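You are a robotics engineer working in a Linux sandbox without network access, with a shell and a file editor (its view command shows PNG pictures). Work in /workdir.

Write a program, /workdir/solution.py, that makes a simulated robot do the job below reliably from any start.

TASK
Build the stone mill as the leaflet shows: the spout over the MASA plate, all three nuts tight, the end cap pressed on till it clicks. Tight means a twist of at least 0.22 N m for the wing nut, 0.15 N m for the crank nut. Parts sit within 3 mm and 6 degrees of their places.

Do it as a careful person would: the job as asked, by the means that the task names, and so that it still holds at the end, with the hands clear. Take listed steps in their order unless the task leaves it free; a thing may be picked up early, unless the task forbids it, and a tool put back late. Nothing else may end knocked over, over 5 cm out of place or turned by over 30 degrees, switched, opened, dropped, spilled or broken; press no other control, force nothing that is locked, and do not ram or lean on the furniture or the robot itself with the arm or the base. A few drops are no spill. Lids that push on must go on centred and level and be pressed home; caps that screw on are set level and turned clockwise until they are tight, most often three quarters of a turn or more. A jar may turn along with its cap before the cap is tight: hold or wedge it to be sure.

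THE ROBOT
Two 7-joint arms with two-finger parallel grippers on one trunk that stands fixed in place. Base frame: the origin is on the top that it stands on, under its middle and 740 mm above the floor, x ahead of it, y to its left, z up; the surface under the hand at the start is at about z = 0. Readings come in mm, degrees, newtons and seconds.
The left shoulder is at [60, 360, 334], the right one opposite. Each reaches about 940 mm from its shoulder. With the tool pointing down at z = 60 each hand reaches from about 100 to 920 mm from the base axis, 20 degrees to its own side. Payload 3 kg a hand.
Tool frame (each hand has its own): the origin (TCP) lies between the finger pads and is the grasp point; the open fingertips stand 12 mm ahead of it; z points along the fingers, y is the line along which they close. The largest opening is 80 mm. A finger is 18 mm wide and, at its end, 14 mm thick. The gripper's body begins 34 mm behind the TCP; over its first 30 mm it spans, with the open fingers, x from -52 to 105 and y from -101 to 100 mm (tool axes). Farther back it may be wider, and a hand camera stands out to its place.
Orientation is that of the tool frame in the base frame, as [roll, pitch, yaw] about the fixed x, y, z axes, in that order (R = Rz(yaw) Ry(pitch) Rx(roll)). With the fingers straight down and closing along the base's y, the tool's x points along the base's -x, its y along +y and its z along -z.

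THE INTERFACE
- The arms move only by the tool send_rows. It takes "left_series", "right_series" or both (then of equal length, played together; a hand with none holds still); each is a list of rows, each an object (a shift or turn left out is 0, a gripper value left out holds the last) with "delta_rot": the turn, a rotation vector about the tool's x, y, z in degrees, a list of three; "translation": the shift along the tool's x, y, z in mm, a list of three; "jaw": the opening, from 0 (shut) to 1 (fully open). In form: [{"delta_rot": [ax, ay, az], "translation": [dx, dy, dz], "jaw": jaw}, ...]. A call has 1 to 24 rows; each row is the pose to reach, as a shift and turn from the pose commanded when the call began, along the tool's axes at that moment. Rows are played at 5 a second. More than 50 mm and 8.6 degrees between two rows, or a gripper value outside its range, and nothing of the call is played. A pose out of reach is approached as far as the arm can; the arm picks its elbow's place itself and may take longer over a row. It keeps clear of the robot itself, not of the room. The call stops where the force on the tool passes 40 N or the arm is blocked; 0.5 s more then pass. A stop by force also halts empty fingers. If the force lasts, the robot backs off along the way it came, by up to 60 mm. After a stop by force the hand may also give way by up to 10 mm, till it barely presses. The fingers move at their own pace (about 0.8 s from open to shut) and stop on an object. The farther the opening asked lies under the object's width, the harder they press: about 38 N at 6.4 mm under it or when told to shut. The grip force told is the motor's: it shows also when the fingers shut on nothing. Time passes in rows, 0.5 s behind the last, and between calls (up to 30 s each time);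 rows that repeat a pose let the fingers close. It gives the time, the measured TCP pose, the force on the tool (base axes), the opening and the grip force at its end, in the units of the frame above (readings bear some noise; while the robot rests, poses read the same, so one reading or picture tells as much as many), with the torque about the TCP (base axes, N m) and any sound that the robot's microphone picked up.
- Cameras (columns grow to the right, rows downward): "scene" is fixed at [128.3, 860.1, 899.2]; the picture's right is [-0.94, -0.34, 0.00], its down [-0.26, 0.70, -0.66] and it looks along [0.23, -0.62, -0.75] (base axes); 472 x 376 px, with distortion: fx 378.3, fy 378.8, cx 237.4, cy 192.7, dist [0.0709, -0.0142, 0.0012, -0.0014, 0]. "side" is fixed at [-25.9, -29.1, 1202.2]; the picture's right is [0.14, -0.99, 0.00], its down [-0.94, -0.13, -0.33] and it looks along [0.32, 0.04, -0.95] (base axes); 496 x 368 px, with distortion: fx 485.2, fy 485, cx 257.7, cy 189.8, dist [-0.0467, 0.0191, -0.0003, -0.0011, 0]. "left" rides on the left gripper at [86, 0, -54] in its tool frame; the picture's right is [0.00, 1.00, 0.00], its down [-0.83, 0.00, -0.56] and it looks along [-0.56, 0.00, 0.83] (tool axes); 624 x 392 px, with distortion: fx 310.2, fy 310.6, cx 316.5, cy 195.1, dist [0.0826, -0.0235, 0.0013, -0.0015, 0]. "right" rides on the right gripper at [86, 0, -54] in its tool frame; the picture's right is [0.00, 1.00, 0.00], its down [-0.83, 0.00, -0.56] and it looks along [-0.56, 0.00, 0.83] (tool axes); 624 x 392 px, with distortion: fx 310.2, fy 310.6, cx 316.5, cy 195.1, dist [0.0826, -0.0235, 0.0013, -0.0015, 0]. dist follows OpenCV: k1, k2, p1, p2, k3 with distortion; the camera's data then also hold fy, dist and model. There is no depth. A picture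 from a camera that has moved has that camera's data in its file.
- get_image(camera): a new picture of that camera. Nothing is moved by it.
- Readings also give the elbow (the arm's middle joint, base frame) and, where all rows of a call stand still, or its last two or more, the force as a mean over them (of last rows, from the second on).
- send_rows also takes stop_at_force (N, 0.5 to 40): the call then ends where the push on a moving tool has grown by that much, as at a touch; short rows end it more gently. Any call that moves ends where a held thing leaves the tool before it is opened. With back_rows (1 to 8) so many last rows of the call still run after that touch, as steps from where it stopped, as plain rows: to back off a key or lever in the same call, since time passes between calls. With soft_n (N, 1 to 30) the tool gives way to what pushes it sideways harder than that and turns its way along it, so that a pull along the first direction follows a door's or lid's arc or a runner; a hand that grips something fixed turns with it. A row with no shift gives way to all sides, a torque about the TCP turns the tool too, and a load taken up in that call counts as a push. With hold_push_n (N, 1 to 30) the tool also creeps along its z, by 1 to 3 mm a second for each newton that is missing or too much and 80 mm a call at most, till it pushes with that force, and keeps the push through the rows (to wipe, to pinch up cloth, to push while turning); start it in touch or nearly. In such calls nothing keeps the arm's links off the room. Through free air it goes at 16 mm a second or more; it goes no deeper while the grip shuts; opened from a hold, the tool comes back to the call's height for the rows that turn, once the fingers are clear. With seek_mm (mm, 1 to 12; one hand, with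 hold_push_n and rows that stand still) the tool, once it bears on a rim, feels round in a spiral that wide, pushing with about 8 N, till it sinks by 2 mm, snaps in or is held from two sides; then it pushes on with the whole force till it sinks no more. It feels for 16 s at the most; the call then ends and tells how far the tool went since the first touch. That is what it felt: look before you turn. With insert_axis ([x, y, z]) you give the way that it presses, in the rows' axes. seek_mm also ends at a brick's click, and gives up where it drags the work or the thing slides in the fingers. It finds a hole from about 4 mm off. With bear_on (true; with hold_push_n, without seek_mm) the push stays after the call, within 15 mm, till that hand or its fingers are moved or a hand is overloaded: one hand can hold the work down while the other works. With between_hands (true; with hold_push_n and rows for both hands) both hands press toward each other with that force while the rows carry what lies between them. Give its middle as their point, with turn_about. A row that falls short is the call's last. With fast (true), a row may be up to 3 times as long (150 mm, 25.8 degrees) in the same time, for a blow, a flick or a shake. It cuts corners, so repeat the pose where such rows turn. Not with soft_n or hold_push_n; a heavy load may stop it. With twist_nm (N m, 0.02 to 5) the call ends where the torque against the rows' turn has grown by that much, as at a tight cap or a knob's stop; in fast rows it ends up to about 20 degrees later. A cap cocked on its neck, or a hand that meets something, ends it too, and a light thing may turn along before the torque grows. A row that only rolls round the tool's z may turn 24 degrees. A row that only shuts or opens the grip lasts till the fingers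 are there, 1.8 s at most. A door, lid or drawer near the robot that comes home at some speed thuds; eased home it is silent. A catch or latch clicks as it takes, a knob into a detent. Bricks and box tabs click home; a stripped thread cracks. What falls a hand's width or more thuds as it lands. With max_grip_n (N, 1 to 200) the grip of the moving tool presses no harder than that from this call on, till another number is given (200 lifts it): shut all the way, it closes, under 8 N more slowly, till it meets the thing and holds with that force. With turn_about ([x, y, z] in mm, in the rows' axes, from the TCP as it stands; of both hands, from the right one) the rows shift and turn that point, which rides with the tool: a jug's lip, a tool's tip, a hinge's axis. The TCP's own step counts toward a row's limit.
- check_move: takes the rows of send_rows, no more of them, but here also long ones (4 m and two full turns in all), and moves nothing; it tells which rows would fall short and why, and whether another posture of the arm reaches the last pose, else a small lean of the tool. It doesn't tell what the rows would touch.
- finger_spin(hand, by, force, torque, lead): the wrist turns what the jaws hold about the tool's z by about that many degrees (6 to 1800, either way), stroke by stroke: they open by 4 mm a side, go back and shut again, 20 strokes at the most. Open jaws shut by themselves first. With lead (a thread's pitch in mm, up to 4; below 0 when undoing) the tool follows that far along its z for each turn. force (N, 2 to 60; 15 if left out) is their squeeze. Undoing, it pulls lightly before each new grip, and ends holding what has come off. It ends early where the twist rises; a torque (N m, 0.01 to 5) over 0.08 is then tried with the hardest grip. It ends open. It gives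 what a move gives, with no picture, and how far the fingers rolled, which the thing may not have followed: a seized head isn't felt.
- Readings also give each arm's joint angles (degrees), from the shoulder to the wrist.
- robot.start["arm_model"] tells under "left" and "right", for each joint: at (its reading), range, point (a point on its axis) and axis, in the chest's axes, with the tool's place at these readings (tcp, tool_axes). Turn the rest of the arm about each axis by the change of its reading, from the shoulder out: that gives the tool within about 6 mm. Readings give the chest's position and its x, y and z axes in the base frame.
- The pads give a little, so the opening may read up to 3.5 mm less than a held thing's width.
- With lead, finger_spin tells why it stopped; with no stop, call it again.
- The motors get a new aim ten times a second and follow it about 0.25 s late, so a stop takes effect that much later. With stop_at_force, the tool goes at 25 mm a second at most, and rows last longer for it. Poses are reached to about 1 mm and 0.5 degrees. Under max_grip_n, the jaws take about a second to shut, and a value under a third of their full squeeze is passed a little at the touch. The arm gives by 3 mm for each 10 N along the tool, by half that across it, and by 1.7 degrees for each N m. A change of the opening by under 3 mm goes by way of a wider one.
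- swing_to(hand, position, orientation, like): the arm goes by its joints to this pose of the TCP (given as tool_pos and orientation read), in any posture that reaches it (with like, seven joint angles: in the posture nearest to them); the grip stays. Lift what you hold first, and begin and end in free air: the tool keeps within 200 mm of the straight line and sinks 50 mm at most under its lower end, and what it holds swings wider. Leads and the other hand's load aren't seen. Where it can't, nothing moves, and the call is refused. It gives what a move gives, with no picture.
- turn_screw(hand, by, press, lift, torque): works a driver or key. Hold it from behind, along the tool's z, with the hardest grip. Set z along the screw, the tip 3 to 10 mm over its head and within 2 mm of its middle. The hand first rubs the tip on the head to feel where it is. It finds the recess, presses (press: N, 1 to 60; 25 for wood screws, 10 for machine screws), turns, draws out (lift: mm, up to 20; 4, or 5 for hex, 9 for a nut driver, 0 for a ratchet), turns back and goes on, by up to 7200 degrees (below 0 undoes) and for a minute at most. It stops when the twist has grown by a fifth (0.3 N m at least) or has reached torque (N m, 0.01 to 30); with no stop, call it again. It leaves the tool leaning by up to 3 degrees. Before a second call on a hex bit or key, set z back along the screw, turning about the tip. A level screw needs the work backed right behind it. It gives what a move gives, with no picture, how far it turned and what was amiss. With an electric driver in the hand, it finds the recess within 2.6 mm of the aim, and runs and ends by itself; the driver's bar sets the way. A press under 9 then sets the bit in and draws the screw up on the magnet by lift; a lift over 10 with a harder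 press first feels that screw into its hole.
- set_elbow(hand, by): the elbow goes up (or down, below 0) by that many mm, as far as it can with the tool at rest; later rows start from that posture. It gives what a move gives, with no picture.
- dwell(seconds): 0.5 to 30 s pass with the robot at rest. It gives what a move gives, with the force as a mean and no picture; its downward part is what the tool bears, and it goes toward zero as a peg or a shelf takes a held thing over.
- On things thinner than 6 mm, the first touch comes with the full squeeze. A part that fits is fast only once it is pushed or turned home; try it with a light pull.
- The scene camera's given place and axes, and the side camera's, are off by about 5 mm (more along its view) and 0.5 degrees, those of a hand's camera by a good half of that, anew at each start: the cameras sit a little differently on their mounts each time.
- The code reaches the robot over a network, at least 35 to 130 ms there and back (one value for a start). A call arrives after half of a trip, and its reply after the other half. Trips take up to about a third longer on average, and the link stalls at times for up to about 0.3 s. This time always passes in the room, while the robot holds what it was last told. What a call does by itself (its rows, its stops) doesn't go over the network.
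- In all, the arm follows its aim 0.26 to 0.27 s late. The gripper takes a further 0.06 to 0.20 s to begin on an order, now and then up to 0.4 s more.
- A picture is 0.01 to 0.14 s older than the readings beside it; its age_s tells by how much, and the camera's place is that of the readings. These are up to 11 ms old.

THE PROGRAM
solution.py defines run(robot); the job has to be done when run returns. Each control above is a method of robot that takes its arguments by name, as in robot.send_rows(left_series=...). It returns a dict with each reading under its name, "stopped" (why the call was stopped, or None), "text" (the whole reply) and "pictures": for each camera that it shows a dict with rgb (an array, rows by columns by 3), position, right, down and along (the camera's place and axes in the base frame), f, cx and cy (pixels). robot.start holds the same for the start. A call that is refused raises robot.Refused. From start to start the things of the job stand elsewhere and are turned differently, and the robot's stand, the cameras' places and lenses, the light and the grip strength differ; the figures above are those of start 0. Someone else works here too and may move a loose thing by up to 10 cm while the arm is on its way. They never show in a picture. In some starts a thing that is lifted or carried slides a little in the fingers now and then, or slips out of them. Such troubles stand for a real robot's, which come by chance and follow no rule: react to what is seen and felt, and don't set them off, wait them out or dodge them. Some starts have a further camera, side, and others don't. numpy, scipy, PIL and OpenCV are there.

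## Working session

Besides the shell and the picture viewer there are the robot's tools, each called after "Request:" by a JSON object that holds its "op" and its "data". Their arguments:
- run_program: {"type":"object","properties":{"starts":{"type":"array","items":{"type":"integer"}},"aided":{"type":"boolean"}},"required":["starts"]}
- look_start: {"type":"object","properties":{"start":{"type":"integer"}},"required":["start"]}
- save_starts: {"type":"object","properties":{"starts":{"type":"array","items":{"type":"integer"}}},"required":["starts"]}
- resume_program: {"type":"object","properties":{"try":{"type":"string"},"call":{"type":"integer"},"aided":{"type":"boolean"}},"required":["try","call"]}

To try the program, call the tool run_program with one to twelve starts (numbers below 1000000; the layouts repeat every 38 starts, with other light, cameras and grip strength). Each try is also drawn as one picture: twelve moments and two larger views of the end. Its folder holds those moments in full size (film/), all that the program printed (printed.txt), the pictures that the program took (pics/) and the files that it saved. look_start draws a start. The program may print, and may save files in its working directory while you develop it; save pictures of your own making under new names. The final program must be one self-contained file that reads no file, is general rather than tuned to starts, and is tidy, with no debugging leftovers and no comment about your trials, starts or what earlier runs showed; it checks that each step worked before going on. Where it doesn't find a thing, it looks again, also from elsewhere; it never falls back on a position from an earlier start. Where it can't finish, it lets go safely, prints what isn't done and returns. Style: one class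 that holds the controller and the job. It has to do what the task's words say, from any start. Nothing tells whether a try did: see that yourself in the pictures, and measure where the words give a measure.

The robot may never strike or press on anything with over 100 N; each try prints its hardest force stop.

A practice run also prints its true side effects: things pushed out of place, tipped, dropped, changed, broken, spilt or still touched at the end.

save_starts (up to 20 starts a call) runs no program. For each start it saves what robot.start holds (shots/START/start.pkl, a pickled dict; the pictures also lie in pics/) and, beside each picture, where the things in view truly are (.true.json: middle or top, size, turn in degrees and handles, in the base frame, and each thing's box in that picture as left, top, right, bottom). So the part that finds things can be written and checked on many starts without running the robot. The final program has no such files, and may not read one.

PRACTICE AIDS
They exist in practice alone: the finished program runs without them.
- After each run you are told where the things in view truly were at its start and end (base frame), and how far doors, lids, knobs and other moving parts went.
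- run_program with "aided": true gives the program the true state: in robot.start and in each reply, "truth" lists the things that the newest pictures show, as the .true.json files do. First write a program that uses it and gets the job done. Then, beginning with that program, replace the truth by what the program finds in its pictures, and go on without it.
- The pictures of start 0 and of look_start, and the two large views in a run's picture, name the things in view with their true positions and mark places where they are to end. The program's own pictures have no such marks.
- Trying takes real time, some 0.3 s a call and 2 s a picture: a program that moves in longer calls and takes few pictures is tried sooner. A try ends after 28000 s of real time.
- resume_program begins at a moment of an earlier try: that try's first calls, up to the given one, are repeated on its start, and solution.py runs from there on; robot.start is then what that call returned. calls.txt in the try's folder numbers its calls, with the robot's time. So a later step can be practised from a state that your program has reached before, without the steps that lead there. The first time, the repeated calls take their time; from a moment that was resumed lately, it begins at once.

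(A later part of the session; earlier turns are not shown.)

```bash
cd /workdir; cat src/m_motion.py
```

```text
# ---------------------------------------------------------------- the controller and the job

Trouble = RuntimeError


class MillBuilder:
    HANDS = ("left", "right")

    def __init__(self, robot):
        self.robot = robot
        self.state = dict(robot.start)
        chest = shift(*self.state["chest position"])
        chest[:3, :3] = Rotation.from_matrix(np.array(self.state["chest axes"]).T).as_matrix()
        self.arms = {hand: make_arm(self.state["arm_model"][hand], chest) for hand in self.HANDS}
        self.stand = [(POLE, np.eye(4))] + [(PEDESTAL, shift(*arm.shoulder[:2])) for arm in self.arms.values()]
        self.mount = {hand: np.eye(4) for hand in self.HANDS}
        self.bias = {hand: np.eye(4) for hand in self.HANDS}
        self.aim = {hand: self.reading(hand) for hand in self.HANDS}
        self.load = {hand: None for hand in self.HANDS}
        self.sounds = []
        self.random = np.random.default_rng(0)
        self.parts = {name: self.new_part(name) for name in ORDER}
        self.fixtures, self.clutter, self.wall, self.base = {}, None, 670.0, None

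    # ------------------------------------------------------------ readings and single moves

    def call(self, control, **arguments):
        reply = getattr(self.robot, control)(**arguments)
        self.state.update(reply)
        self.sounds += [line for line in reply["text"].splitlines() if line.startswith("heard")]
        return reply

    def tool(self, hand):
        """The tool's pose, as the hand's camera last bore it out."""
        return self.bias[hand] @ self.reading(hand)

    def reading(self, hand):
        pose = shift(*self.state[hand + "_tool_pos"])
        pose[:3, :3] = Rotation.from_euler("xyz", self.state[hand + "_orientation"], degrees=True).as_matrix()
        return pose

    def joints(self, hand):
        return np.array(self.state[hand + "_joint angles"], float)

    def opening(self, hand):
        return float(self.state[hand + "_opening"])

    def other(self, hand):
        return self.HANDS[hand == "left"]

    def look(self, hand):
        view = make_view(self.robot.get_image(camera=hand)["pictures"][hand], self.opening(hand))
        view.hand, view.reading = hand, self.reading(hand)
        view.camera = view.told @ self.mount[hand]
        self.bias[hand] = view.tool @ inv(view.reading)
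        return view

    def play(self, hand, steps, opening=None, **options):
        """Plays poses given from the commanded pose; returns why the robot stopped, if it did."""
        rows = [dict(translation=six[:3].tolist(), delta_rot=six[3:].tolist()) for six in map(untwist, steps)]
        if opening is not None:
            for row, jaw in zip(rows, np.broadcast_to(opening, len(rows))):
                row["jaw"] = float(np.clip(jaw / 80, 0, 1))
        stopped = self.call("send_rows", **{hand + "_series": rows}, **options)["stopped"]
        self.expect(hand, None if stopped else self.aim[hand] @ steps[-1])
        return stopped

    def expect(self, hand, aim):
        """Keeps track of the commanded pose, which the arm reaches only to a millimetre or so."""
        held = aim is not None and norm(untwist(inv(aim) @ self.reading(hand))) < 5
        self.aim[hand] = aim if held else self.reading(hand)

    def follow(self, hand, poses, opening=None, **options):
        """Moves through tool poses, one to a row; returns why the robot stopped, if it did."""
        for first in range(0, len(poses), 24):
            some = np.array(poses[first:first + 24])
            stopped = self.play(hand, inv(self.commanded(hand)) @ some, opening, **options)
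            self.check_load(hand)
            if stopped:
                return stopped
            if norm(untwist(inv(self.tool(hand)) @ some[-1])) > 7:
                raise Trouble(f"the {hand} arm fell short of its aim")
        return None

    def commanded(self, hand):
        return self.bias[hand] @ self.aim[hand]

    def glide(self, hand, *legs, **options):
        """Moves straight from pose to pose; each leg is a pose and the mm to go in a row."""
        poses = [self.commanded(hand)]
        for goal, pace in legs:
            start, way = poses[-1], untwist(inv(poses[-1]) @ goal)
            count = int(np.ceil(max(norm(way[:3]) / pace, norm(way[3:]) / 6, 1)))
            poses += [start @ twist(way * k / count) for k in range(1, count + 1)]
        return self.follow(hand, poses[1:], **options)

    def bear_down(self, hand, poses, push, **options):
        """Plays the level part of the poses while the tool sinks or bears down with a steady push."""
        start, poses = self.aim[hand], inv(self.bias[hand]) @ np.array(poses)
        poses[:, 2, 3] = start[2, 3]
        stopped = self.play(hand, inv(start) @ poses, hold_push_n=push, insert_axis=(-start[2, :3]).tolist(), **options)
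        self.expect(hand, None if stopped else raised(poses[-1], self.reading(hand)[2, 3] - start[2, 3]))
        self.check_load(hand)
        return stopped

    def check_load(self, hand):
        load = self.load[hand]
        if load:
            load.part.trail = load.part.trail[-1:] + [apply(self.carried(hand), load.part.shape.middle)]
            if self.opening(hand) < max(load.opening - 6, load.opening / 3):
                load.part.pose, self.load[hand] = None, None
                raise Trouble(f"the {load.part.name} slipped out of the fingers")

    def set_jaws(self, hand, opening, **options):
        return self.play(hand, [np.eye(4)], opening, **options)

    # ------------------------------------------------------------ room to move

    def bodies(self, without=()):
        held = [load.part.name for load in self.load.values() if load]
        parts = [(part.shape, part.pose) for name, part in self.parts.items()
                 if part.pose is not None and name not in without and name not in held]
        return parts + list(self.fixtures.values())

    def gaps(self, middles, radii, bodies, floor=0.0):
        """The least gap between balls and the room, for each of n placings."""
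        gap = np.minimum(body_distance(bodies, middles, radii + 40), self.wall - middles[..., 0])
        gap = np.minimum(gap, middles[..., 2] - floor)
        if self.clutter:
            cells = np.moveaxis(middles - self.clutter.corner, -1, 0) / self.clutter.cell
            gap = np.minimum(gap, ndimage.map_coordinates(self.clutter.distances, cells, order=1, cval=1e3))
        return np.minimum((gap - radii).min(-1), 40)

    def hand_gaps(self, poses, openings):
        bodies = self.bodies() + self.stand
        return np.minimum(self.gaps(placed_balls(poses, HAND_BALLS), HAND_BALLS[:, 3], bodies),
                          self.gaps(placed_fingers(poses, openings), FINGER_BALLS[:, 3], bodies))

    def robot_balls(self, hand, joints):
        arm = self.arms[hand]
        middles = np.concatenate([link_balls(arm, joints), placed_balls(tool_poses(arm, joints), HAND_HULL)], 1)
        return middles, np.r_[arm.balls[:, 3], HAND_HULL[:, 3]], np.r_[arm.ball_link, [6] * len(HAND_HULL)]

    def arm_gaps(self, hand, joints, partner=True):
        """The least gap between the arm's links and the room, its own trunk and the other arm."""
        middles, radii, links = self.robot_balls(hand, joints)
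        moving, far, trunk = (links > 1) & (links < 6), links > 3, links == 1
        gap = self.gaps(middles[:, moving], radii[moving], self.bodies() + self.stand)
        gap = np.minimum(gap, self.gaps(middles[:, trunk], radii[trunk], self.stand[:1]))
        gap = np.minimum(gap, ball_gaps(middles[:, far], radii[far], middles[:, trunk], radii[trunk]) + 12)
        gap = np.minimum(gap, (norm(middles[..., :2] - self.arms[self.other(hand)].shoulder[:2], axis=2) - radii).min(1) - KEEP_OFF)
        if partner:
            others, other_radii, _ = self.robot_balls(self.other(hand), self.joints(self.other(hand))[None])
            gap = np.minimum(gap, ball_gaps(middles, radii, others, other_radii) - 10)
        return gap

    def travel_gaps(self, hand, joints):
        poses = tool_poses(self.arms[hand], joints)
        gap = np.minimum(self.arm_gaps(hand, joints), self.hand_gaps(poses, self.opening(hand)))
        load = self.load[hand]
        if load:
            balls = load.part.kind.balls
            middles = placed_balls(poses @ load.pose, balls)
            others, radii, _ = self.robot_balls(self.other(hand), self.joints(self.other(hand))[None])
            gap = np.minimum(gap, self.gaps(middles, balls[:, 3], self.bodies() + self.stand))
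            gap = np.minimum(gap, ball_gaps(middles, balls[:, 3], others, radii))
        return gap

    def postures(self, hand, chains, partner=False):
        """The best joints for each chain of poses (n, k, 4, 4) that the arm can follow, and their costs."""
        arm, count = self.arms[hand], len(chains)
        seeds = posture_seeds(arm, chains[:, 0])
        owner = np.repeat(np.arange(count), seeds.shape[1])
        joints, reached = solve_joints(arm, chains[owner, 0], seeds.reshape(-1, 7), comfort=0.5)
        owner, joints = owner[reached], joints[reached]
        first, cost = joints, np.zeros(len(owner))
        for k in range(chains.shape[1]):
            if not len(owner):
                break
            moved, reached = solve_joints(arm, chains[owner, k], joints, rounds=6 * (k > 0))
            gap = self.arm_gaps(hand, moved, partner)
            cost = np.maximum(cost, posture_cost(arm, moved) + (np.maximum(30 - gap, 0) / 20) ** 2)
            good = reached & (gap > 8) & (joint_room(arm, moved).min(1) > 3) & (np.abs(moved - joints).max(1) < 50)
            owner, joints, first, cost = owner[good], moved[good], first[good], cost[good]
        cost = cost + np.abs(first - self.joints(hand)).sum(1) / 2000 + np.maximum(-arm.side * chains[owner, 0, 1, 3] - 80, 0) / 100
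        best, costs = np.zeros((count, 7)), np.full(count, np.inf)
        for k in np.argsort(-cost):
            best[owner[k]], costs[owner[k]] = first[k], cost[k]
        return best, costs

    def plan_path(self, hand, goal, margin=28):
        """The shortest joint waypoints from here to the goal that keep clear of everything, or None."""
        arm, ends = self.arms[hand], np.array([self.joints(hand), goal])
        end_gaps, nodes, checked = self.travel_gaps(hand, ends), list(ends), {}

        def free(way):
            needed = np.minimum((end_gaps - 2 + 0.8 * np.abs(way[:, None] - ends).max(2)).min(1), margin)
            return self.travel_gaps(hand, way) > needed

        def passable(i, j):
            if (i, j) not in checked:
                way = np.linspace(nodes[i], nodes[j], int(np.abs(nodes[j] - nodes[i]).max() / 2) + 2)
                checked[i, j] = checked[j, i] = all(free(way[k::4]).all() for k in (2, 0, 1, 3) if k < len(way))
            return checked[i, j]

        if passable(0, 1):
            return [goal]
        fresh, lifted = [], ends
        for height in (70, 150, 240):
            lifted = solve_joints(arm, raised(tool_poses(arm, ends), height), lifted, comfort=0.3)[0]
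            fresh += list(lifted)
        bearings = -arm.side * np.degrees(np.arctan2(*(tool_poses(arm, ends)[:, :2, 3] - arm.shoulder[:2]).T[::-1]))
        fresh += [np.r_[bearing, READY, spin] for bearing in (*bearings, 0) for spin in ends[:, 6]]
        for _ in range(6):
            fresh = np.clip(fresh, arm.limits[0] + 4, arm.limits[1] - 4)
            nodes += list(fresh[free(fresh)])
            lengths = norm((np.array(nodes)[:, None] - nodes) * (1, 1, 1, 1, 0.6, 0.6, 0.3), axis=2) + 10
            for _ in range(120):
                for pair in (pair for pair, good in checked.items() if not good):
                    lengths[pair] = 0
                way, before = [0], dijkstra(lengths, indices=1, return_predecessors=True)[1]
                while before[way[-1]] >= 0:
                    way.append(before[way[-1]])
                if len(way) == 1:
                    break
                if all(passable(i, j) for i, j in zip(way, way[1:])):
                    return [nodes[k] for k in way[1:]]
            fresh = np.array(nodes)[self.random.integers(len(nodes), size=30)] + self.random.normal(0, 18, (30, 7))
        return None

    def swing(self, hand, goal):
        """Goes straight to these joints, in legs so plain that the robot takes that very way; tells if it got there."""
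        way = np.linspace(self.joints(hand), goal, int(np.abs(goal - self.joints(hand)).max() / 3) + 2)
        poses = tool_poses(self.arms[hand], way)
        places, at = poses[:, :3, 3], 0
        while at < len(way) - 1:
            end = at + 1
            for k in range(at + 2, len(way)):
                leg = places[at:k + 1]
                if (k - at > (12 if leg[:, 2].min() < 300 else 30) or leg[:, 2].min() < min(leg[0, 2], leg[-1, 2]) - 20
                        or norm(leg - np.linspace(leg[0], leg[-1], len(leg)), axis=1).max() > 90):
                    break
                end = k
            angles = Rotation.from_matrix(poses[end, :3, :3]).as_euler("xyz", degrees=True)
            try:
                stopped = self.call("swing_to", hand=hand, position=places[end].tolist(), orientation=angles.tolist(),
                                    like=way[end].tolist())["stopped"]
                self.expect(hand, None if stopped else poses[end])
            except self.robot.Refused:
                end = min(end, at + 8)
                fine = tool_poses(self.arms[hand], np.linspace(way[at], way[end], 3 * (end - at) + 1))
                stopped = self.play(hand, inv(fine[0]) @ fine[1:])
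            self.check_load(hand)
            if stopped:
                raise Trouble(f"the {hand} arm was stopped on its way: {stopped}")
            if norm(np.subtract(*link_balls(self.arms[hand], np.array([self.joints(hand), way[end]]))), axis=1).max() > 30:
                return False
            at = end
        return True

    def travel(self, hand, goal):
        """Takes the arm to these joints, first sending the other arm away unless it holds something."""
        if not self.load[self.other(hand)]:
            self.park(self.other(hand))
        pose = tool_poses(self.arms[hand], goal)[0]
        for _ in range(5):
            path = self.plan_path(hand, goal) or self.plan_path(hand, goal, 16)
            if path is None:
                break
            if all(self.swing(hand, joints) for joints in path) or norm(untwist(inv(self.reading(hand)) @ pose)) < 3:
                return
        raise Trouble(f"there is no free way for the {hand} arm")

    def parked(self, hand):
        return np.abs(self.joints(hand)[:6] - np.r_[-65, READY]).max() < 12

    def park(self, hand):
        """Folds the arm away to its own side."""
        goal = np.r_[-65, READY, np.clip(self.joints(hand)[6], -120, 30)]
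        if not self.parked(hand):
            all(self.swing(hand, joints) for joints in self.plan_path(hand, goal) or ())

    def reach(self, hands, choices, costs):
        """Takes the best suited of the hands to the best of several tool poses; returns that hand, if any gets there."""
        choices, ways = np.array(choices), []
        for hand in hands:
            room = self.hand_gaps(choices, self.opening(hand))
            fits = np.flatnonzero(room > 10)
            if len(fits):
                joints, effort = self.postures(hand, choices[fits, None])
                effort += costs[fits] + (40 - room[fits]) / 20 + np.abs(joints - self.joints(hand)).max(1) / 100
                effort += 0.7 * self.parked(hand) + np.maximum(-self.arms[hand].side * choices[fits, 1, 3], 0) / 150
                ways.append((effort.min(), hand, joints[effort.argmin()]))
        effort, hand, joints = min(ways, key=lambda way: way[0], default=(np.inf, None, None))
        if np.isinf(effort):
            return None
        self.travel(hand, joints)
        return hand
```

```bash
cd /workdir; cat src/q_work.py
```

```text
    # ------------------------------------------------------------ taking and putting

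    def note(self, *what):
        pass

    def held_body(self, view):
        load = self.load[view.hand]
        return [(load.part.shape, view.tool @ load.pose)] if load else []

    def localise(self, view):
        """Corrects the view's and the tool's pose by where the base shows in the view."""
        screens = [body for body in self.bodies() if body[0] is not BASE] + self.held_body(view)
        base, support = fit_pose([view], BASE, self.base, (1.2, 1.2, 1, 0.12, 0.12, 0.12), screens, shift(*view.tool[:3, 3]), 1)
        self.note("drift", untwist(inv(self.base) @ base), support)
        if support > 0.25:
            view.camera, view.tool = self.base @ inv(base) @ view.camera, self.base @ inv(base) @ view.tool
            self.bias[view.hand] = view.tool @ inv(view.reading)
        return view

    def fit_held(self, view, pose, spread, searches):
        """The held part's pose in the tool's frame that suits the view best, and its support."""
        shape = self.load[view.hand].part.shape
        fitted, support = fit_pose([view], shape, view.tool @ pose, spread, self.bodies(), view.tool, searches)
        return inv(view.tool) @ fitted, support

    def check_hold(self, view):
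        """Follows the held part where it has slid or swung in the fingers."""
        load = self.load[view.hand]
        pivot = load.part.kind.pivot
        seen, support = self.fit_held(view, load.seen, SNUG, 1)
        first = support
        for angles, gain in (((0,), 1.15), ((-9, 9, -18, 18, -27, 27, -36, 36), 1.4)):
            if support < (1.0 if len(angles) == 1 else 0.62) * load.support:
                fits = [self.fit_held(view, turn(y=angle) @ load.seen, (3, 0.5, 3, pivot / 3, max(pivot, abs(angle) / 4), pivot / 2.5), 2)
                        for angle in angles]
                best = max(fits, key=lambda fit: fit[1])
                if best[1] > gain * support + 0.02:
                    seen, support = best
        self.note("slid", untwist(seen @ inv(load.seen)), first, support, load.support)
        load.pose, load.seen = seen @ inv(load.seen) @ load.pose, seen
        if support < 0.3 * load.support:
            raise Trouble(f"the {load.part.name} does not sit in the fingers as it did")
        return view

    def confirm(self, part, views, spread, least=0.1):
        """Fits the part's pose to the views; the last of them has to bear it out."""
        before, part.trail = part.pose, [apply(part.pose, part.shape.middle)]
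        self.refit(part, views, spread)
        score = self.score(part, views[-1:])
        self.note("confirm", untwist(inv(before) @ part.pose), score)
        if score < least:
            part.pose = None
            raise Trouble(f"the {part.name} is not where it was")

    def take_hold(self, part, move):
        hand, grasp = move.hand, move.grasp
        self.set_jaws(hand, grasp.opening)
        self.travel(hand, move.pick_joints)
        rise, views = self.pick_rise(part), [self.look(hand)]
        self.confirm(part, views, ON_TABLE)
        goal = part.pose @ grasp.pose
        self.glide(hand, (raised(goal, rise), 5), (raised(goal, 7), 5), stop_at_force=6)
        self.confirm(part, views + [self.look(hand)], NEAR_TABLE, 0.06)
        self.glide(hand, (part.pose @ grasp.pose, 2), stop_at_force=5)
        self.set_jaws(hand, 0)
        if abs(self.opening(hand) - grasp.width) > 2.5 + grasp.width / 15:
            self.set_jaws(hand, grasp.opening)
            raise Trouble(f"the fingers missed the {part.name}")

    def pick(self, part, move):
        hand, rise = move.hand, self.pick_rise(part)
        self.take_hold(part, move)
        view = self.look(hand)
        self.refit(part, [view])
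        load = Record(part=part, pose=inv(view.tool) @ part.pose, grasp=move.grasp, opening=self.opening(hand))
        self.load[hand], part.on_mill = load, False
        load.seen, load.support = self.fit_held(view, load.pose, SNUG, 0)
        self.note("grasp", untwist(load.pose @ move.grasp.pose), load.support, self.opening(hand))
        self.glide(hand, (raised(self.commanded(hand), rise), 12))
        load.weight = -self.state[hand + "_force"][2]

    def holding(self, hand, pose):
        """The tool pose that puts the held part at this pose."""
        return pose @ inv(self.load[hand].pose)

    def carried(self, hand):
        return self.tool(hand) @ self.load[hand].pose

    def carry(self, move, poses, rise):
        """Takes the held part to above its place, or to another of the poses if it has slid; returns the place and a view."""
        hand, load = move.hand, self.load[move.hand]
        for _ in range(4):
            self.travel(hand, move.place_joints)
            view = self.check_hold(self.look(hand))
            if norm(untwist(load.pose @ move.grasp.pose)) < 6:
                return move.pose, view
            move = self.plan_carry(hand, poses, rise)
            if np.isinf(move.cost):
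                break
        raise Trouble(f"the {load.part.name} has slid too far in the fingers")

    def release(self, hand, opening, rise):
        self.load[hand] = None
        self.set_jaws(hand, opening)
        self.glide(hand, (raised(self.tool(hand), 15), 5), (raised(self.tool(hand), rise), 15))

    def put_down(self, part, move):
        hand = move.hand
        pose = self.carry(move, like_poses(move.pose, part.kind), 40)[0]
        self.glide(hand, *[(self.holding(hand, raised(pose, height)), pace) for height, pace in ((7, 5), (-4, 1))], stop_at_force=3)
        part.pose = pose
        part.relays += 1
        self.release(hand, move.grasp.opening, self.pick_rise(part))
        self.confirm(part, [self.look(hand)], ON_TABLE)

    # ------------------------------------------------------------ seating a part

    def sight_mate(self, view):
        """Fits the lean and the turn of the spindle, or of the crank once that is on."""
        mate = self.parts["crank" if self.parts["crank"].seated else "spindle"]
        if mate.seated:
            lean = 0.05 if self.parts["bush"].seated else 0.5
            upright = shift(*self.base[:2, 3], mate.pose[2, 3]) @ turn(z=yaw_of(mate.pose))
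            screens = self.bodies([mate.name]) + self.held_body(view)
            mate.pose, support = fit_pose([view], mate.shape, upright, (0.3, 0.3, 0.1, lean, lean, 6), screens)
            self.note("mate", untwist(inv(self.base) @ mate.pose), support)

    def feel_in(self, hand, seat, way):
        """Lets the held part sink along its way. Where it comes to stand on a rim, it is rubbed round and set on anew."""
        load = self.load[hand]
        sort, near = load.part.kind, min(5, (way[-1, 2] - seat[2, 3]) / 2.2)
        loose = self.parts["spindle"].seated and not self.parts["bush"].seated and sort is not KINDS["bridge"]

        def tool_at(height, offset):
            x, y = (np.interp(height, way[:, 2], way[:, k]) + offset[k] for k in (0, 1))
            return self.holding(hand, shift(x, y, height) @ turn(z=offset[2]) @ shift(*-seat[:3, 3]) @ seat)

        middle, stalls, height = np.zeros(3), 0, self.carried(hand)[2, 3]
        for _ in range(60):
            rows = int(np.clip((height - seat[2, 3]) / (0.4 * sort.push) + (1 if sort.short else 3), 3, 12 if sort.push < 4 else 20))
            offsets = np.zeros((rows, 3))
            if stalls and (stalls % 3 != 0 if loose else stalls % 4 == 0):
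                offsets = np.tile(self.random.normal(size=3) * (1, 1, sort.slack) * min(0.4 + 0.12 * stalls, 2), (7, 1))
                self.glide(hand, (raised(self.commanded(hand), 3.5), 4), (tool_at(height + 3, middle + offsets[0]), 4))
            elif stalls:
                offsets = spiral(min(0.8 + 0.7 * stalls, 3.5), sort.slack * min(stalls / 2, 2), self.random.uniform(0, 7))
            self.bear_down(hand, [tool_at(height, middle + offset) for offset in offsets], sort.push)
            force = np.array(self.state[hand + "_force"]) + (0, 0, load.weight)
            sunk, height = height - self.carried(hand)[2, 3], self.carried(hand)[2, 3]
            self.note("felt", stalls, height - seat[2, 3], middle + offsets[-1], force)
            stalled = sunk < 0.25 * sort.push * len(offsets) and (sunk < 1.8 or force[2] > sort.push / 2)
            if height < seat[2, 3] + (near if stalled else 2.5 if sort.short else 1):
                return
            if sunk > 1.8:
                middle, stalls = middle + offsets[-1], 0
            stalls += stalled
            if norm(force[:2]) > 2.5:
                middle[:2] += force[:2] / 6 + 0.4 * unit(force[:2])
            if stalled and stalls % 3 == 0:
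                self.check_hold(self.localise(self.look(hand)))
                height = self.carried(hand)[2, 3]
            if stalls > 14:
                break
        raise Trouble(f"the {load.part.name} would not go down")

    def seat(self, part, move):
        """Takes the held part to its seat; returns the pose that it is to have there."""
        hand, step = move.hand, self.step_for(part)
        seat, view = self.carry(move, step.poses, step.rise)
        for height, options in ((10, {}), (3, dict(stop_at_force=8))):
            self.sight_mate(self.localise(view or self.check_hold(self.look(hand))))
            step, view = self.step_for(part), None
            seat = min(step.poses, key=lambda pose: norm(untwist(inv(seat) @ pose)))
            self.glide(hand, (self.holding(hand, shift(*step.way[-1] + (0, 0, height) - seat[:3, 3]) @ seat), 10), **options)
        if step.free:
            self.glide(hand, (raised(self.commanded(hand), -step.free), 5), stop_at_force=5)
        self.feel_in(hand, seat, step.way)
        self.note("seated at", untwist(inv(self.base) @ self.carried(hand)))
        return seat @ shift(z=-step.short)

    def check_seat(self, part, hand):
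        """Looks whether the part lies where it belongs; if it doesn't, notes where it is."""
        view, seat, others = self.localise(self.look(hand)), part.pose, self.bodies([part.name])
        fits = [fit_pose([view], part.shape, seat, (1.2, 1.2, 1.2, 1, 1, 3), others)]
        if fits[0][1] < 0.45:
            fits += [fit_pose([view], part.shape, raised(seat, height), (2, 2, 3, 2, 2, 6), others) for height in range(0, 140, 8)]
        pose, support = max(fits, key=lambda fit: fit[1] * (1.3 if fit is fits[0] else 1))
        miss = untwist(inv(seat) @ pose)
        self.note("lies at", untwist(inv(self.base) @ pose), miss, support)
        part.pose, part.trail = (pose if support > 0.22 else None), [seat[:3, 3]]
        if part.pose is None or norm(miss[:3]) > 3 or norm(miss[3:5]) > 4:
            part.seated, part.on_mill = False, part.pose is not None
            raise Trouble(f"the {part.name} is not in its seat")

    # ------------------------------------------------------------ nuts and the cap

    def free_turn(self, hand):
        """How far the tool can roll back and ahead about its own axis."""
        arm, angles = self.arms[hand], np.arange(-180, 181, 4.0)
        poses = np.array([self.tool(hand) @ turn(z=angle) for angle in angles])
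        blocked = angles[self.gaps(placed_balls(poses, HAND_BALLS), HAND_BALLS[:, 3], self.bodies()) < 4]
        low, high = np.sort((arm.limits[:, 6] - self.joints(hand)[6]) * np.sign(arm.axes[6] @ arm.tool[:3, 2]))
        return min(-low - 10, *(-blocked[blocked < 0] - 4), 180), min(high - 10, *(blocked[blocked > 0] - 4), 180)

    def roll(self, hand, part, angle, pace, torque):
        """Turns the gripped nut clockwise while bearing down on it; tells if its twist stopped the tool."""
        count, before = int(np.ceil(angle / pace)), self.tool(hand)
        poses = [self.commanded(hand) @ turn(z=angle * k / count) for k in range(1, count + 1)]
        stopped = self.bear_down(hand, poses, 3, twist_nm=torque)
        moved = np.r_[np.array(self.state[hand + "_force"][:2]) / 20, self.tool(hand)[2, 3] - before[2, 3]]
        part.pose = shift(*moved) @ part.pose @ turn(z=yaw_of(self.tool(hand)) - yaw_of(before))
        self.note("stroke", angle, wrap(yaw_of(before) - yaw_of(self.tool(hand)) - 150) + 150, torque, part.pose[:3, 3] - self.base[:3, 3], self.state[hand + "_moment"], self.state[hand + "_force"], self.opening(hand), stopped and stopped[:50])
        return "torque" in (stopped or "")

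    def regrip(self, hand, part, grasp, back):
        """Lets go of the nut, rolls back and grips it again."""
        over_nut = shift(*part.pose[:3, 3] + grasp.pose[:3, 3]) @ turn(z=yaw_of(self.commanded(hand) @ DOWN)) @ DOWN
        centred, count = inv(self.commanded(hand)) @ over_nut, int(np.ceil(back / 23.5))
        steps = [np.eye(4), centred] + [centred @ turn(z=-back * k / count) for k in range(1, count + 1)]
        self.play(hand, steps + steps[-1:], [part_span(part.shape) + 12] * len(steps) + [0])
        if abs(self.opening(hand) - grasp.width) > 4:
            raise Trouble(f"the fingers lost their grip on the {part.name}")

    def screw_down(self, hand, part, grasp):
        """Runs the nut down in quick strokes until it is snug, then tightens it slowly."""
        snug = False
        for _ in range(30):
            ahead = self.free_turn(hand)[1]
            if ahead > 30:
                stopped = self.roll(hand, part, min(ahead, 72), 3, 0.33) if snug else self.roll(hand, part, ahead, 22.5, 0.15)
                if snug and stopped:
                    return
                snug = stopped
            self.follow_turns(hand, part)
            back = self.free_turn(hand)[0]
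            self.regrip(hand, part, grasp, back - back % 180 if part.kind.period else back)
        raise Trouble(f"the {part.name} would not get tight")

    def follow_turns(self, hand, part):
        """Finds how far the crank has turned along with its nut."""
        crank = self.parts["crank"]
        if part.sort == "crank nut":
            view = self.localise(self.look(hand))
            fits = [fit_pose([view], CRANK, crank.pose @ turn(z=angle), (0.3, 0.3, 0.1, 0.05, 0.05, 7), self.bodies(["crank"]), searches=1)
                    for angle in range(0, -200, -12)]
            pose, support = max(fits, key=lambda fit: fit[1])
            self.note("crank", yaw_of(crank.pose), yaw_of(pose), support, fits[0][1])
            crank.pose = pose

    def press_home(self, hand):
        for force in (12, 25):
            if not self.sounds:
                self.glide(hand, (raised(self.tool(hand), -4 - force / 3), 1), stop_at_force=force)
        self.note("sounds", self.sounds)

    # ------------------------------------------------------------ the job

    def fit_part(self, part):
        """Takes the part one stage further; tells if it is fitted."""
        if part.seated:
            return self.retighten(part)
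        step = self.step_for(part)
        move = self.plan_transfer(part, step)
        hand = move.hand
        self.note("plan", part.name, move.hand, move.final, move.cost, untwist(move.grasp.pose @ DOWN))
        self.pick(part, move)
        if not move.final:
            self.put_down(part, move)
            return False
        self.sounds = []
        part.pose = self.seat(part, move)
        if part.sort == "end cap":
            self.press_home(hand)
            part.pose = raised(part.pose, -1)
        if part.sort in ("wing nut", "crank nut"):
            part.pose, part.seated, self.load[hand] = self.carried(hand), True, None
            return self.tighten(part, move)
        part.seated = True
        self.release(hand, move.grasp.opening, step.rise)
        self.check_seat(part, hand)
        return True

    def tighten(self, part, move):
        self.screw_down(move.hand, part, move.grasp)
        self.release(move.hand, part_span(part.shape) + 12, 40)
        self.note("ends at", part.pose[:3, 3] - self.base[:3, 3])
        part.pose[2, 3] = 152 if part.sort == "wing nut" else 184
        view = self.localise(self.look(move.hand))
        pose, support = fit_pose([view], part.shape, part.pose, (1, 1, 2, 0.1, 0.1, 15), self.bodies([part.name]))
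        self.note("nut lies at", untwist(inv(self.base) @ pose), support)
        return True

    def retighten(self, part):
        """Takes hold of a nut that is already on its thread, and tightens it."""
        grasps = [grasp for grasp in part.kind.grasps if grasp.exact]
        spots = self.stations(part, [part.pose], grasps, self.pick_rise(part))
        move = self.best_transfer(spots, spots, self.transfer_costs(spots, spots), True)
        if np.isinf(move.cost):
            raise Trouble(f"no hand can get at the {part.name} to tighten it")
        self.take_hold(part, move)
        return self.tighten(part, move)

    def withdraw(self, hand):
        """Lifts the hand straight up, clear of the mill if it is over it."""
        tool, load = self.tool(hand), self.load[hand]
        middle = self.carried(hand) if load else tool
        height = 225 if norm(middle[:2, 3] - self.base[:2, 3]) < 150 else 70
        if not load and self.opening(hand) > 1 and self.state[hand + "_grip_force"] > 3:
            self.set_jaws(hand, self.opening(hand) + 30)
        if middle[2, 3] < height:
            self.glide(hand, (raised(tool, height - middle[2, 3]), 5), stop_at_force=20)

    def set_aside(self, hand):
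        part = self.load[hand].part
        for poses in self.free_poses(part):
            move = self.plan_carry(hand, np.concatenate([like_poses(pose, part.kind) for pose in poses]), 40)
            if move.cost < 10:
                return self.put_down(part, move)
        raise Trouble(f"there is no place to put the {part.name} down")

    def persist(self, part, work):
        """Repeats a piece of work until it tells that it is done, and picks up the thread after any trouble."""
        troubles, shaken = [], False
        for _ in range(10):
            try:
                for hand in self.HANDS if shaken else ():
                    self.withdraw(hand)
                    if self.load[hand]:
                        self.set_aside(hand)
                shaken = False
                if part.pose is None:
                    self.search(part)
                if work(part):
                    return
            except (Trouble, self.robot.Refused) as error:
                self.note("TROUBLE", error)
                troubles, shaken = troubles + [str(error)], True
                if troubles.count(str(error)) > 3:
                    break
        raise Trouble(troubles[-1] if troubles else f"the {part.name} could not be brought to its seat")

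    def hold_cost(self, part):
        starts = self.stations(part, [part.pose], part.kind.grasps, self.pick_rise(part))
        return (starts.costs + [grasp.cost for grasp in starts.grasps]).min()

    def make_room(self):
        """Moves aside those parts which the growing mill would put out of reach."""
        places, later = [part.pose for part in self.parts.values()], []
        for part in self.parts.values():
            step = self.step_for(part)
            if norm(apply(part.pose, part.shape.middle)[:2] - self.base[:2, 3]) < 300 and part.sort != "trough":
                ends = self.seat_stations(part, step)
                cost = self.plan_direct(part, ends).cost - ends.costs.min() if part.sort == "spindle" else self.hold_cost(part)
                later.append((part, ends, cost))
            part.pose, part.seated = raised(step.poses[0], -step.short), True
        for part, place in zip(self.parts.values(), places):
            part.pose, part.seated = place, False
        for part, ends, cost in later:
            self.note("room", part.name, cost, self.hold_cost(part))
            if cost > max(self.hold_cost(part) + 2, 5):
                self.persist(part, lambda _: self.move_aside(part, ends))

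    def move_aside(self, part, ends):
        move = self.plan_relay(part, ends)
        if np.isfinite(move.cost):
            self.pick(part, move)
            self.put_down(part, move)
        return True
```

```bash
cd /workdir; cat src/o_plan.py src/p_steps.py
```

```text
    # ------------------------------------------------------------ choosing a hand and a grasp

    def grasp_gaps(self, part, poses, tools, openings, rise):
        """The room that the hand has on its way up from each tool pose, with the part left at each pose."""
        seated = [other for other in self.parts.values() if other.seated and other is not part]
        near = [(other.shape, other.pose) for other in seated]
        loose = self.bodies([other.name for other in seated + [part]]) + self.stand
        itself, back = [(part.shape, np.eye(4))], inv(poses)
        gap = np.full(len(tools), 40.0)
        for height in np.linspace(0, rise, int(rise / 20) + 2):
            rows = np.flatnonzero(gap > 0)
            if not len(rows):
                break
            placed = raised(tools[rows], height)
            local, fingers = back[rows] @ placed, placed_fingers(placed, openings[rows])
            snug = np.min([body_distance(near, fingers, 10), fingers[..., 2],
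                           body_distance(itself, placed_fingers(local, openings[rows]), 10)], 0) - FINGER_BALLS[:, 3]
            gap[rows] = np.min([gap[rows], 100 * snug.min(1), self.gaps(fingers, FINGER_BALLS[:, 3], loose, -50),
                                self.gaps(placed_balls(placed, HAND_BALLS), HAND_BALLS[:, 3], near + loose),
                                (body_distance(itself, placed_balls(local, HAND_BALLS), 60) - HAND_BALLS[:, 3]).min(1) + 3], 0)
        return gap

    def stations(self, part, poses, grasps, rise):
        """How hard it is for each hand to come down on the part at each pose with each grasp, and its joints above."""
        poses, size = np.array(poses), (2, len(poses), len(grasps))
        tools = (poses[:, None] @ np.array([grasp.pose for grasp in grasps])).reshape(-1, 4, 4)
        _, first, same = np.unique(np.round(tools.reshape(-1, 16) * 100 + 0.123), True, True, axis=0)
        openings = np.array([grasp.opening for grasp in grasps])[first % len(grasps)]
        gap = self.grasp_gaps(part, poses[first // len(grasps)], tools[first], openings, rise)
        roomy = np.flatnonzero(gap > 2)
        joints, costs = np.zeros((2, len(first), 7)), np.full((2, len(first)), np.inf)
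        chains = np.stack([raised(tools[first[roomy]], height) for height in np.linspace(rise, 0, int(rise / 70) + 2)], 1)
        for k, hand in enumerate(self.HANDS if len(roomy) else ()):
            joints[k, roomy], costs[k, roomy] = self.postures(hand, chains)
        costs += (np.clip(14 - gap, 0, 20) / 7) ** 2
        return Record(poses=poses, grasps=grasps, costs=costs[:, same].reshape(size), joints=joints[:, same].reshape(*size, 7))

    @staticmethod
    def handiest(stations, count):
        """The same stations with only the grasps that suit them best."""
        costs = stations.costs.min((0, 1)) + [grasp.cost for grasp in stations.grasps]
        keep = [k for k in np.argsort(costs)[:count] if np.isfinite(costs[k])]
        return Record(poses=stations.poses, grasps=[stations.grasps[k] for k in keep],
                      costs=stations.costs[:, :, keep], joints=stations.joints[:, :, keep])

    @staticmethod
    def transfer_costs(starts, ends):
        """The cost of each transfer, by hand, pose at the start, pose at the end and grasp."""
        swivel = np.abs(starts.joints[:, :, None] - ends.joints[:, None])[..., [2, 4]].sum(-1) / 150
        return starts.costs[:, :, None] + ends.costs[:, None] + swivel + [grasp.cost for grasp in starts.grasps]

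    def best_transfer(self, starts, ends, costs, final):
        h, _, i, k = np.unravel_index(costs.argmin(), costs.shape)
        return Record(hand=self.HANDS[h], grasp=starts.grasps[k], pose=ends.poses[i], cost=costs.min(), final=final,
                      pick_joints=starts.joints[h, 0, k], place_joints=ends.joints[h, i, k])

    def pick_rise(self, part):
        if part.on_mill:
            return max(self.step_for(part).way[-1, 2] + 16 - part.pose[2, 3], 30)
        return max(60.0, apply(part.pose, part.kind.balls[:, :3])[:, 2].max() + 15)

    def seat_stations(self, part, step):
        ends = self.handiest(self.stations(part, step.poses, [g for g in part.kind.grasps if g.exact], step.rise), 300)
        if not ends.grasps:
            raise Trouble(f"no hand can reach the seat of the {part.name}")
        return ends

    def plan_direct(self, part, ends):
        starts = self.stations(part, [part.pose], ends.grasps, self.pick_rise(part))
        return self.best_transfer(starts, ends, self.transfer_costs(starts, ends), True)

    def plan_carry(self, hand, poses, rise):
        """The best transfer of the held part, just as it sits in the fingers, to one of the poses."""
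        load, side = self.load[hand], self.HANDS.index(hand)
        grasp = Record(**{**vars(load.grasp), "pose": inv(load.pose)})
        spots = self.stations(load.part, poses, [grasp], rise)
        joints = spots.joints[side, :, 0]
        costs = spots.costs[side, :, 0] + np.abs(joints - self.joints(hand))[:, [2, 4]].sum(1) / 150
        return Record(hand=hand, grasp=grasp, pose=poses[costs.argmin()], place_joints=joints[costs.argmin()], cost=costs.min())

    def free_poses(self, part):
        """Poses on the open table in which the part can be put down, in groups by place, the handiest first."""
        spots = table_grid((160, 600), (self.base[1, 3] - 500, self.base[1, 3] + 440), 25).reshape(-1, 3)
        yaws = range(0, part.kind.outline_period or part.kind.period or 1, 15 if part.kind.period == 90 else 30)
        poses = np.array([[shift(*spot) @ turn(z=yaw) @ part.kind.rest for yaw in yaws] for spot in spots])
        balls = part.kind.balls[::max(1, len(part.kind.balls) // 40)]
        bodies = self.bodies([part.name]) + self.stand + [(KEEP_FREE, self.base)]
        room = self.gaps(placed_balls(poses.reshape(-1, 4, 4), balls), balls[:, 3] + 20, bodies, -500).reshape(len(spots), -1)
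        costs = np.hypot(spots[:, 0] - 400, (spots[:, 1] - part.pose[1, 3] / 2) / 2) / 150 - room.max(1) / 15
        chosen = []
        for k in np.argsort(costs):
            if room[k].max() > 0 and all(norm(spots[k] - spots[other]) > 90 for other in chosen):
                chosen.append(k)
        return [poses[k, room[k] > 0] for k in chosen[:10]]

    def plan_relay(self, part, ends):
        """The best transfer to a spot on the table from which the seat can be reached; its cost is that of both ways."""
        starts = self.handiest(self.stations(part, [part.pose], part.kind.grasps, self.pick_rise(part)), 12)
        ends, best = self.handiest(ends, 16), Record(cost=np.inf)
        for tried, poses in enumerate(self.free_poses(part) if starts.grasps else ()):
            onward = self.transfer_costs(self.stations(part, poses, ends.grasps, self.pick_rise(part)), ends).min((0, 2, 3))
            for k in np.argsort(onward)[:3]:
                if onward[k] < best.cost:
                    spots = self.stations(part, like_poses(poses[k], part.kind), starts.grasps, 40)
                    relay = self.best_transfer(starts, spots, self.transfer_costs(starts, spots) + onward[k], False)
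                    best = min(best, relay, key=lambda transfer: transfer.cost)
            if best.cost < starts.costs.min() + ends.costs.min() + 4 + tried:
                break
        return best

    def plan_transfer(self, part, step):
        """The best way to take the part to its seat, or else to a spot from which there is one."""
        ends = self.seat_stations(part, step)
        best = self.plan_direct(part, ends)
        if best.cost > ends.costs.min() + 6 + 6 * part.relays:
            relay = self.plan_relay(part, ends)
            best = relay if relay.cost + 3 < best.cost else best
        if np.isinf(best.cost):
            raise Trouble(f"no hand can take hold of the {part.name}")
        return best

    # ------------------------------------------------------------ where each part belongs

    def on_spindle(self, height):
        """The pose on the spindle's axis at this height; the spindle leans until the bush is in."""
        spindle = self.parts["spindle"]
        return (spindle.pose if spindle.seated else raised(self.base, SPINDLE_FOOT)) @ shift(z=height - SPINDLE_FOOT)

    def step_for(self, part):
        """The poses in which the part is let go, and the way down to them from where it first meets its mate.

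        The way is a list of points that rise; short tells how far the part slides on by itself.
        """
        name, mill, top = part.sort, self.base, SPINDLE_FOOT + SPINDLE.high[2]
        runner, crank = self.parts["runner stone"], self.parts["crank"]
        short = part.kind.short
        if name == "wing nut":
            taken = [other.pose[:3, 3] for other in self.parts.values() if other.sort == name and other.seated]
            posts = [mill @ shift(0, y, 160) for y in (POST_Y, -POST_Y)]
            seat = next(post for post in posts if all(norm(post[:3, 3] - place) > 50 for place in taken))
            way = [seat @ shift(z=5.5)]
        elif name in ("grip", "end cap"):
            pin = crank.pose @ shift(-CRANK_ARM)
            seat, way = pin @ shift(z=9.7 if name == "grip" else 66), [pin @ shift(z=CRANK.high[2])]
        elif name in ("trough", "bed stone", "spindle"):
            height, entry = {"trough": (18, 34), "bed stone": (21.5, 42), "spindle": (SPINDLE_FOOT, 52)}[name]
            seat, way = raised(mill, height), [raised(mill, entry)]
        elif name == "hopper":
            seat = shift(*runner.pose[:2, 3], 79.5)
            way = [raised(seat, top - 79.5)]
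        elif name == "bridge":
            seat, way = raised(mill, 140) @ turn(z=90), [raised(mill, 168), self.on_spindle(184), self.on_spindle(top)]
        elif name == "bush":
            seat, way = raised(mill, 140), [raised(mill, 154), self.on_spindle(160), self.on_spindle(top)]
        else:
            height = {"runner stone": 51.5, "feed worm": 66, "crank": SPINDLE_FOOT + 162, "crank nut": top - 5}[name]
            seat, way = self.on_spindle(height + short), [self.on_spindle(top)]
        period = {"spindle": 5, "crank": 90, "wing nut": 15}.get(name, part.kind.period or 15)
        way = np.array([pose[:3, 3] for pose in [seat] + way])
        return Record(poses=[seat @ turn(z=angle) for angle in range(0, 360, period)], way=way, short=short,
                      free={"hopper": 95, "spindle": 16, "bed stone": 7}.get(name, 0),
                      rise=(170 if name == "trough" else way[-1, 2] + 16) - seat[2, 3])
```

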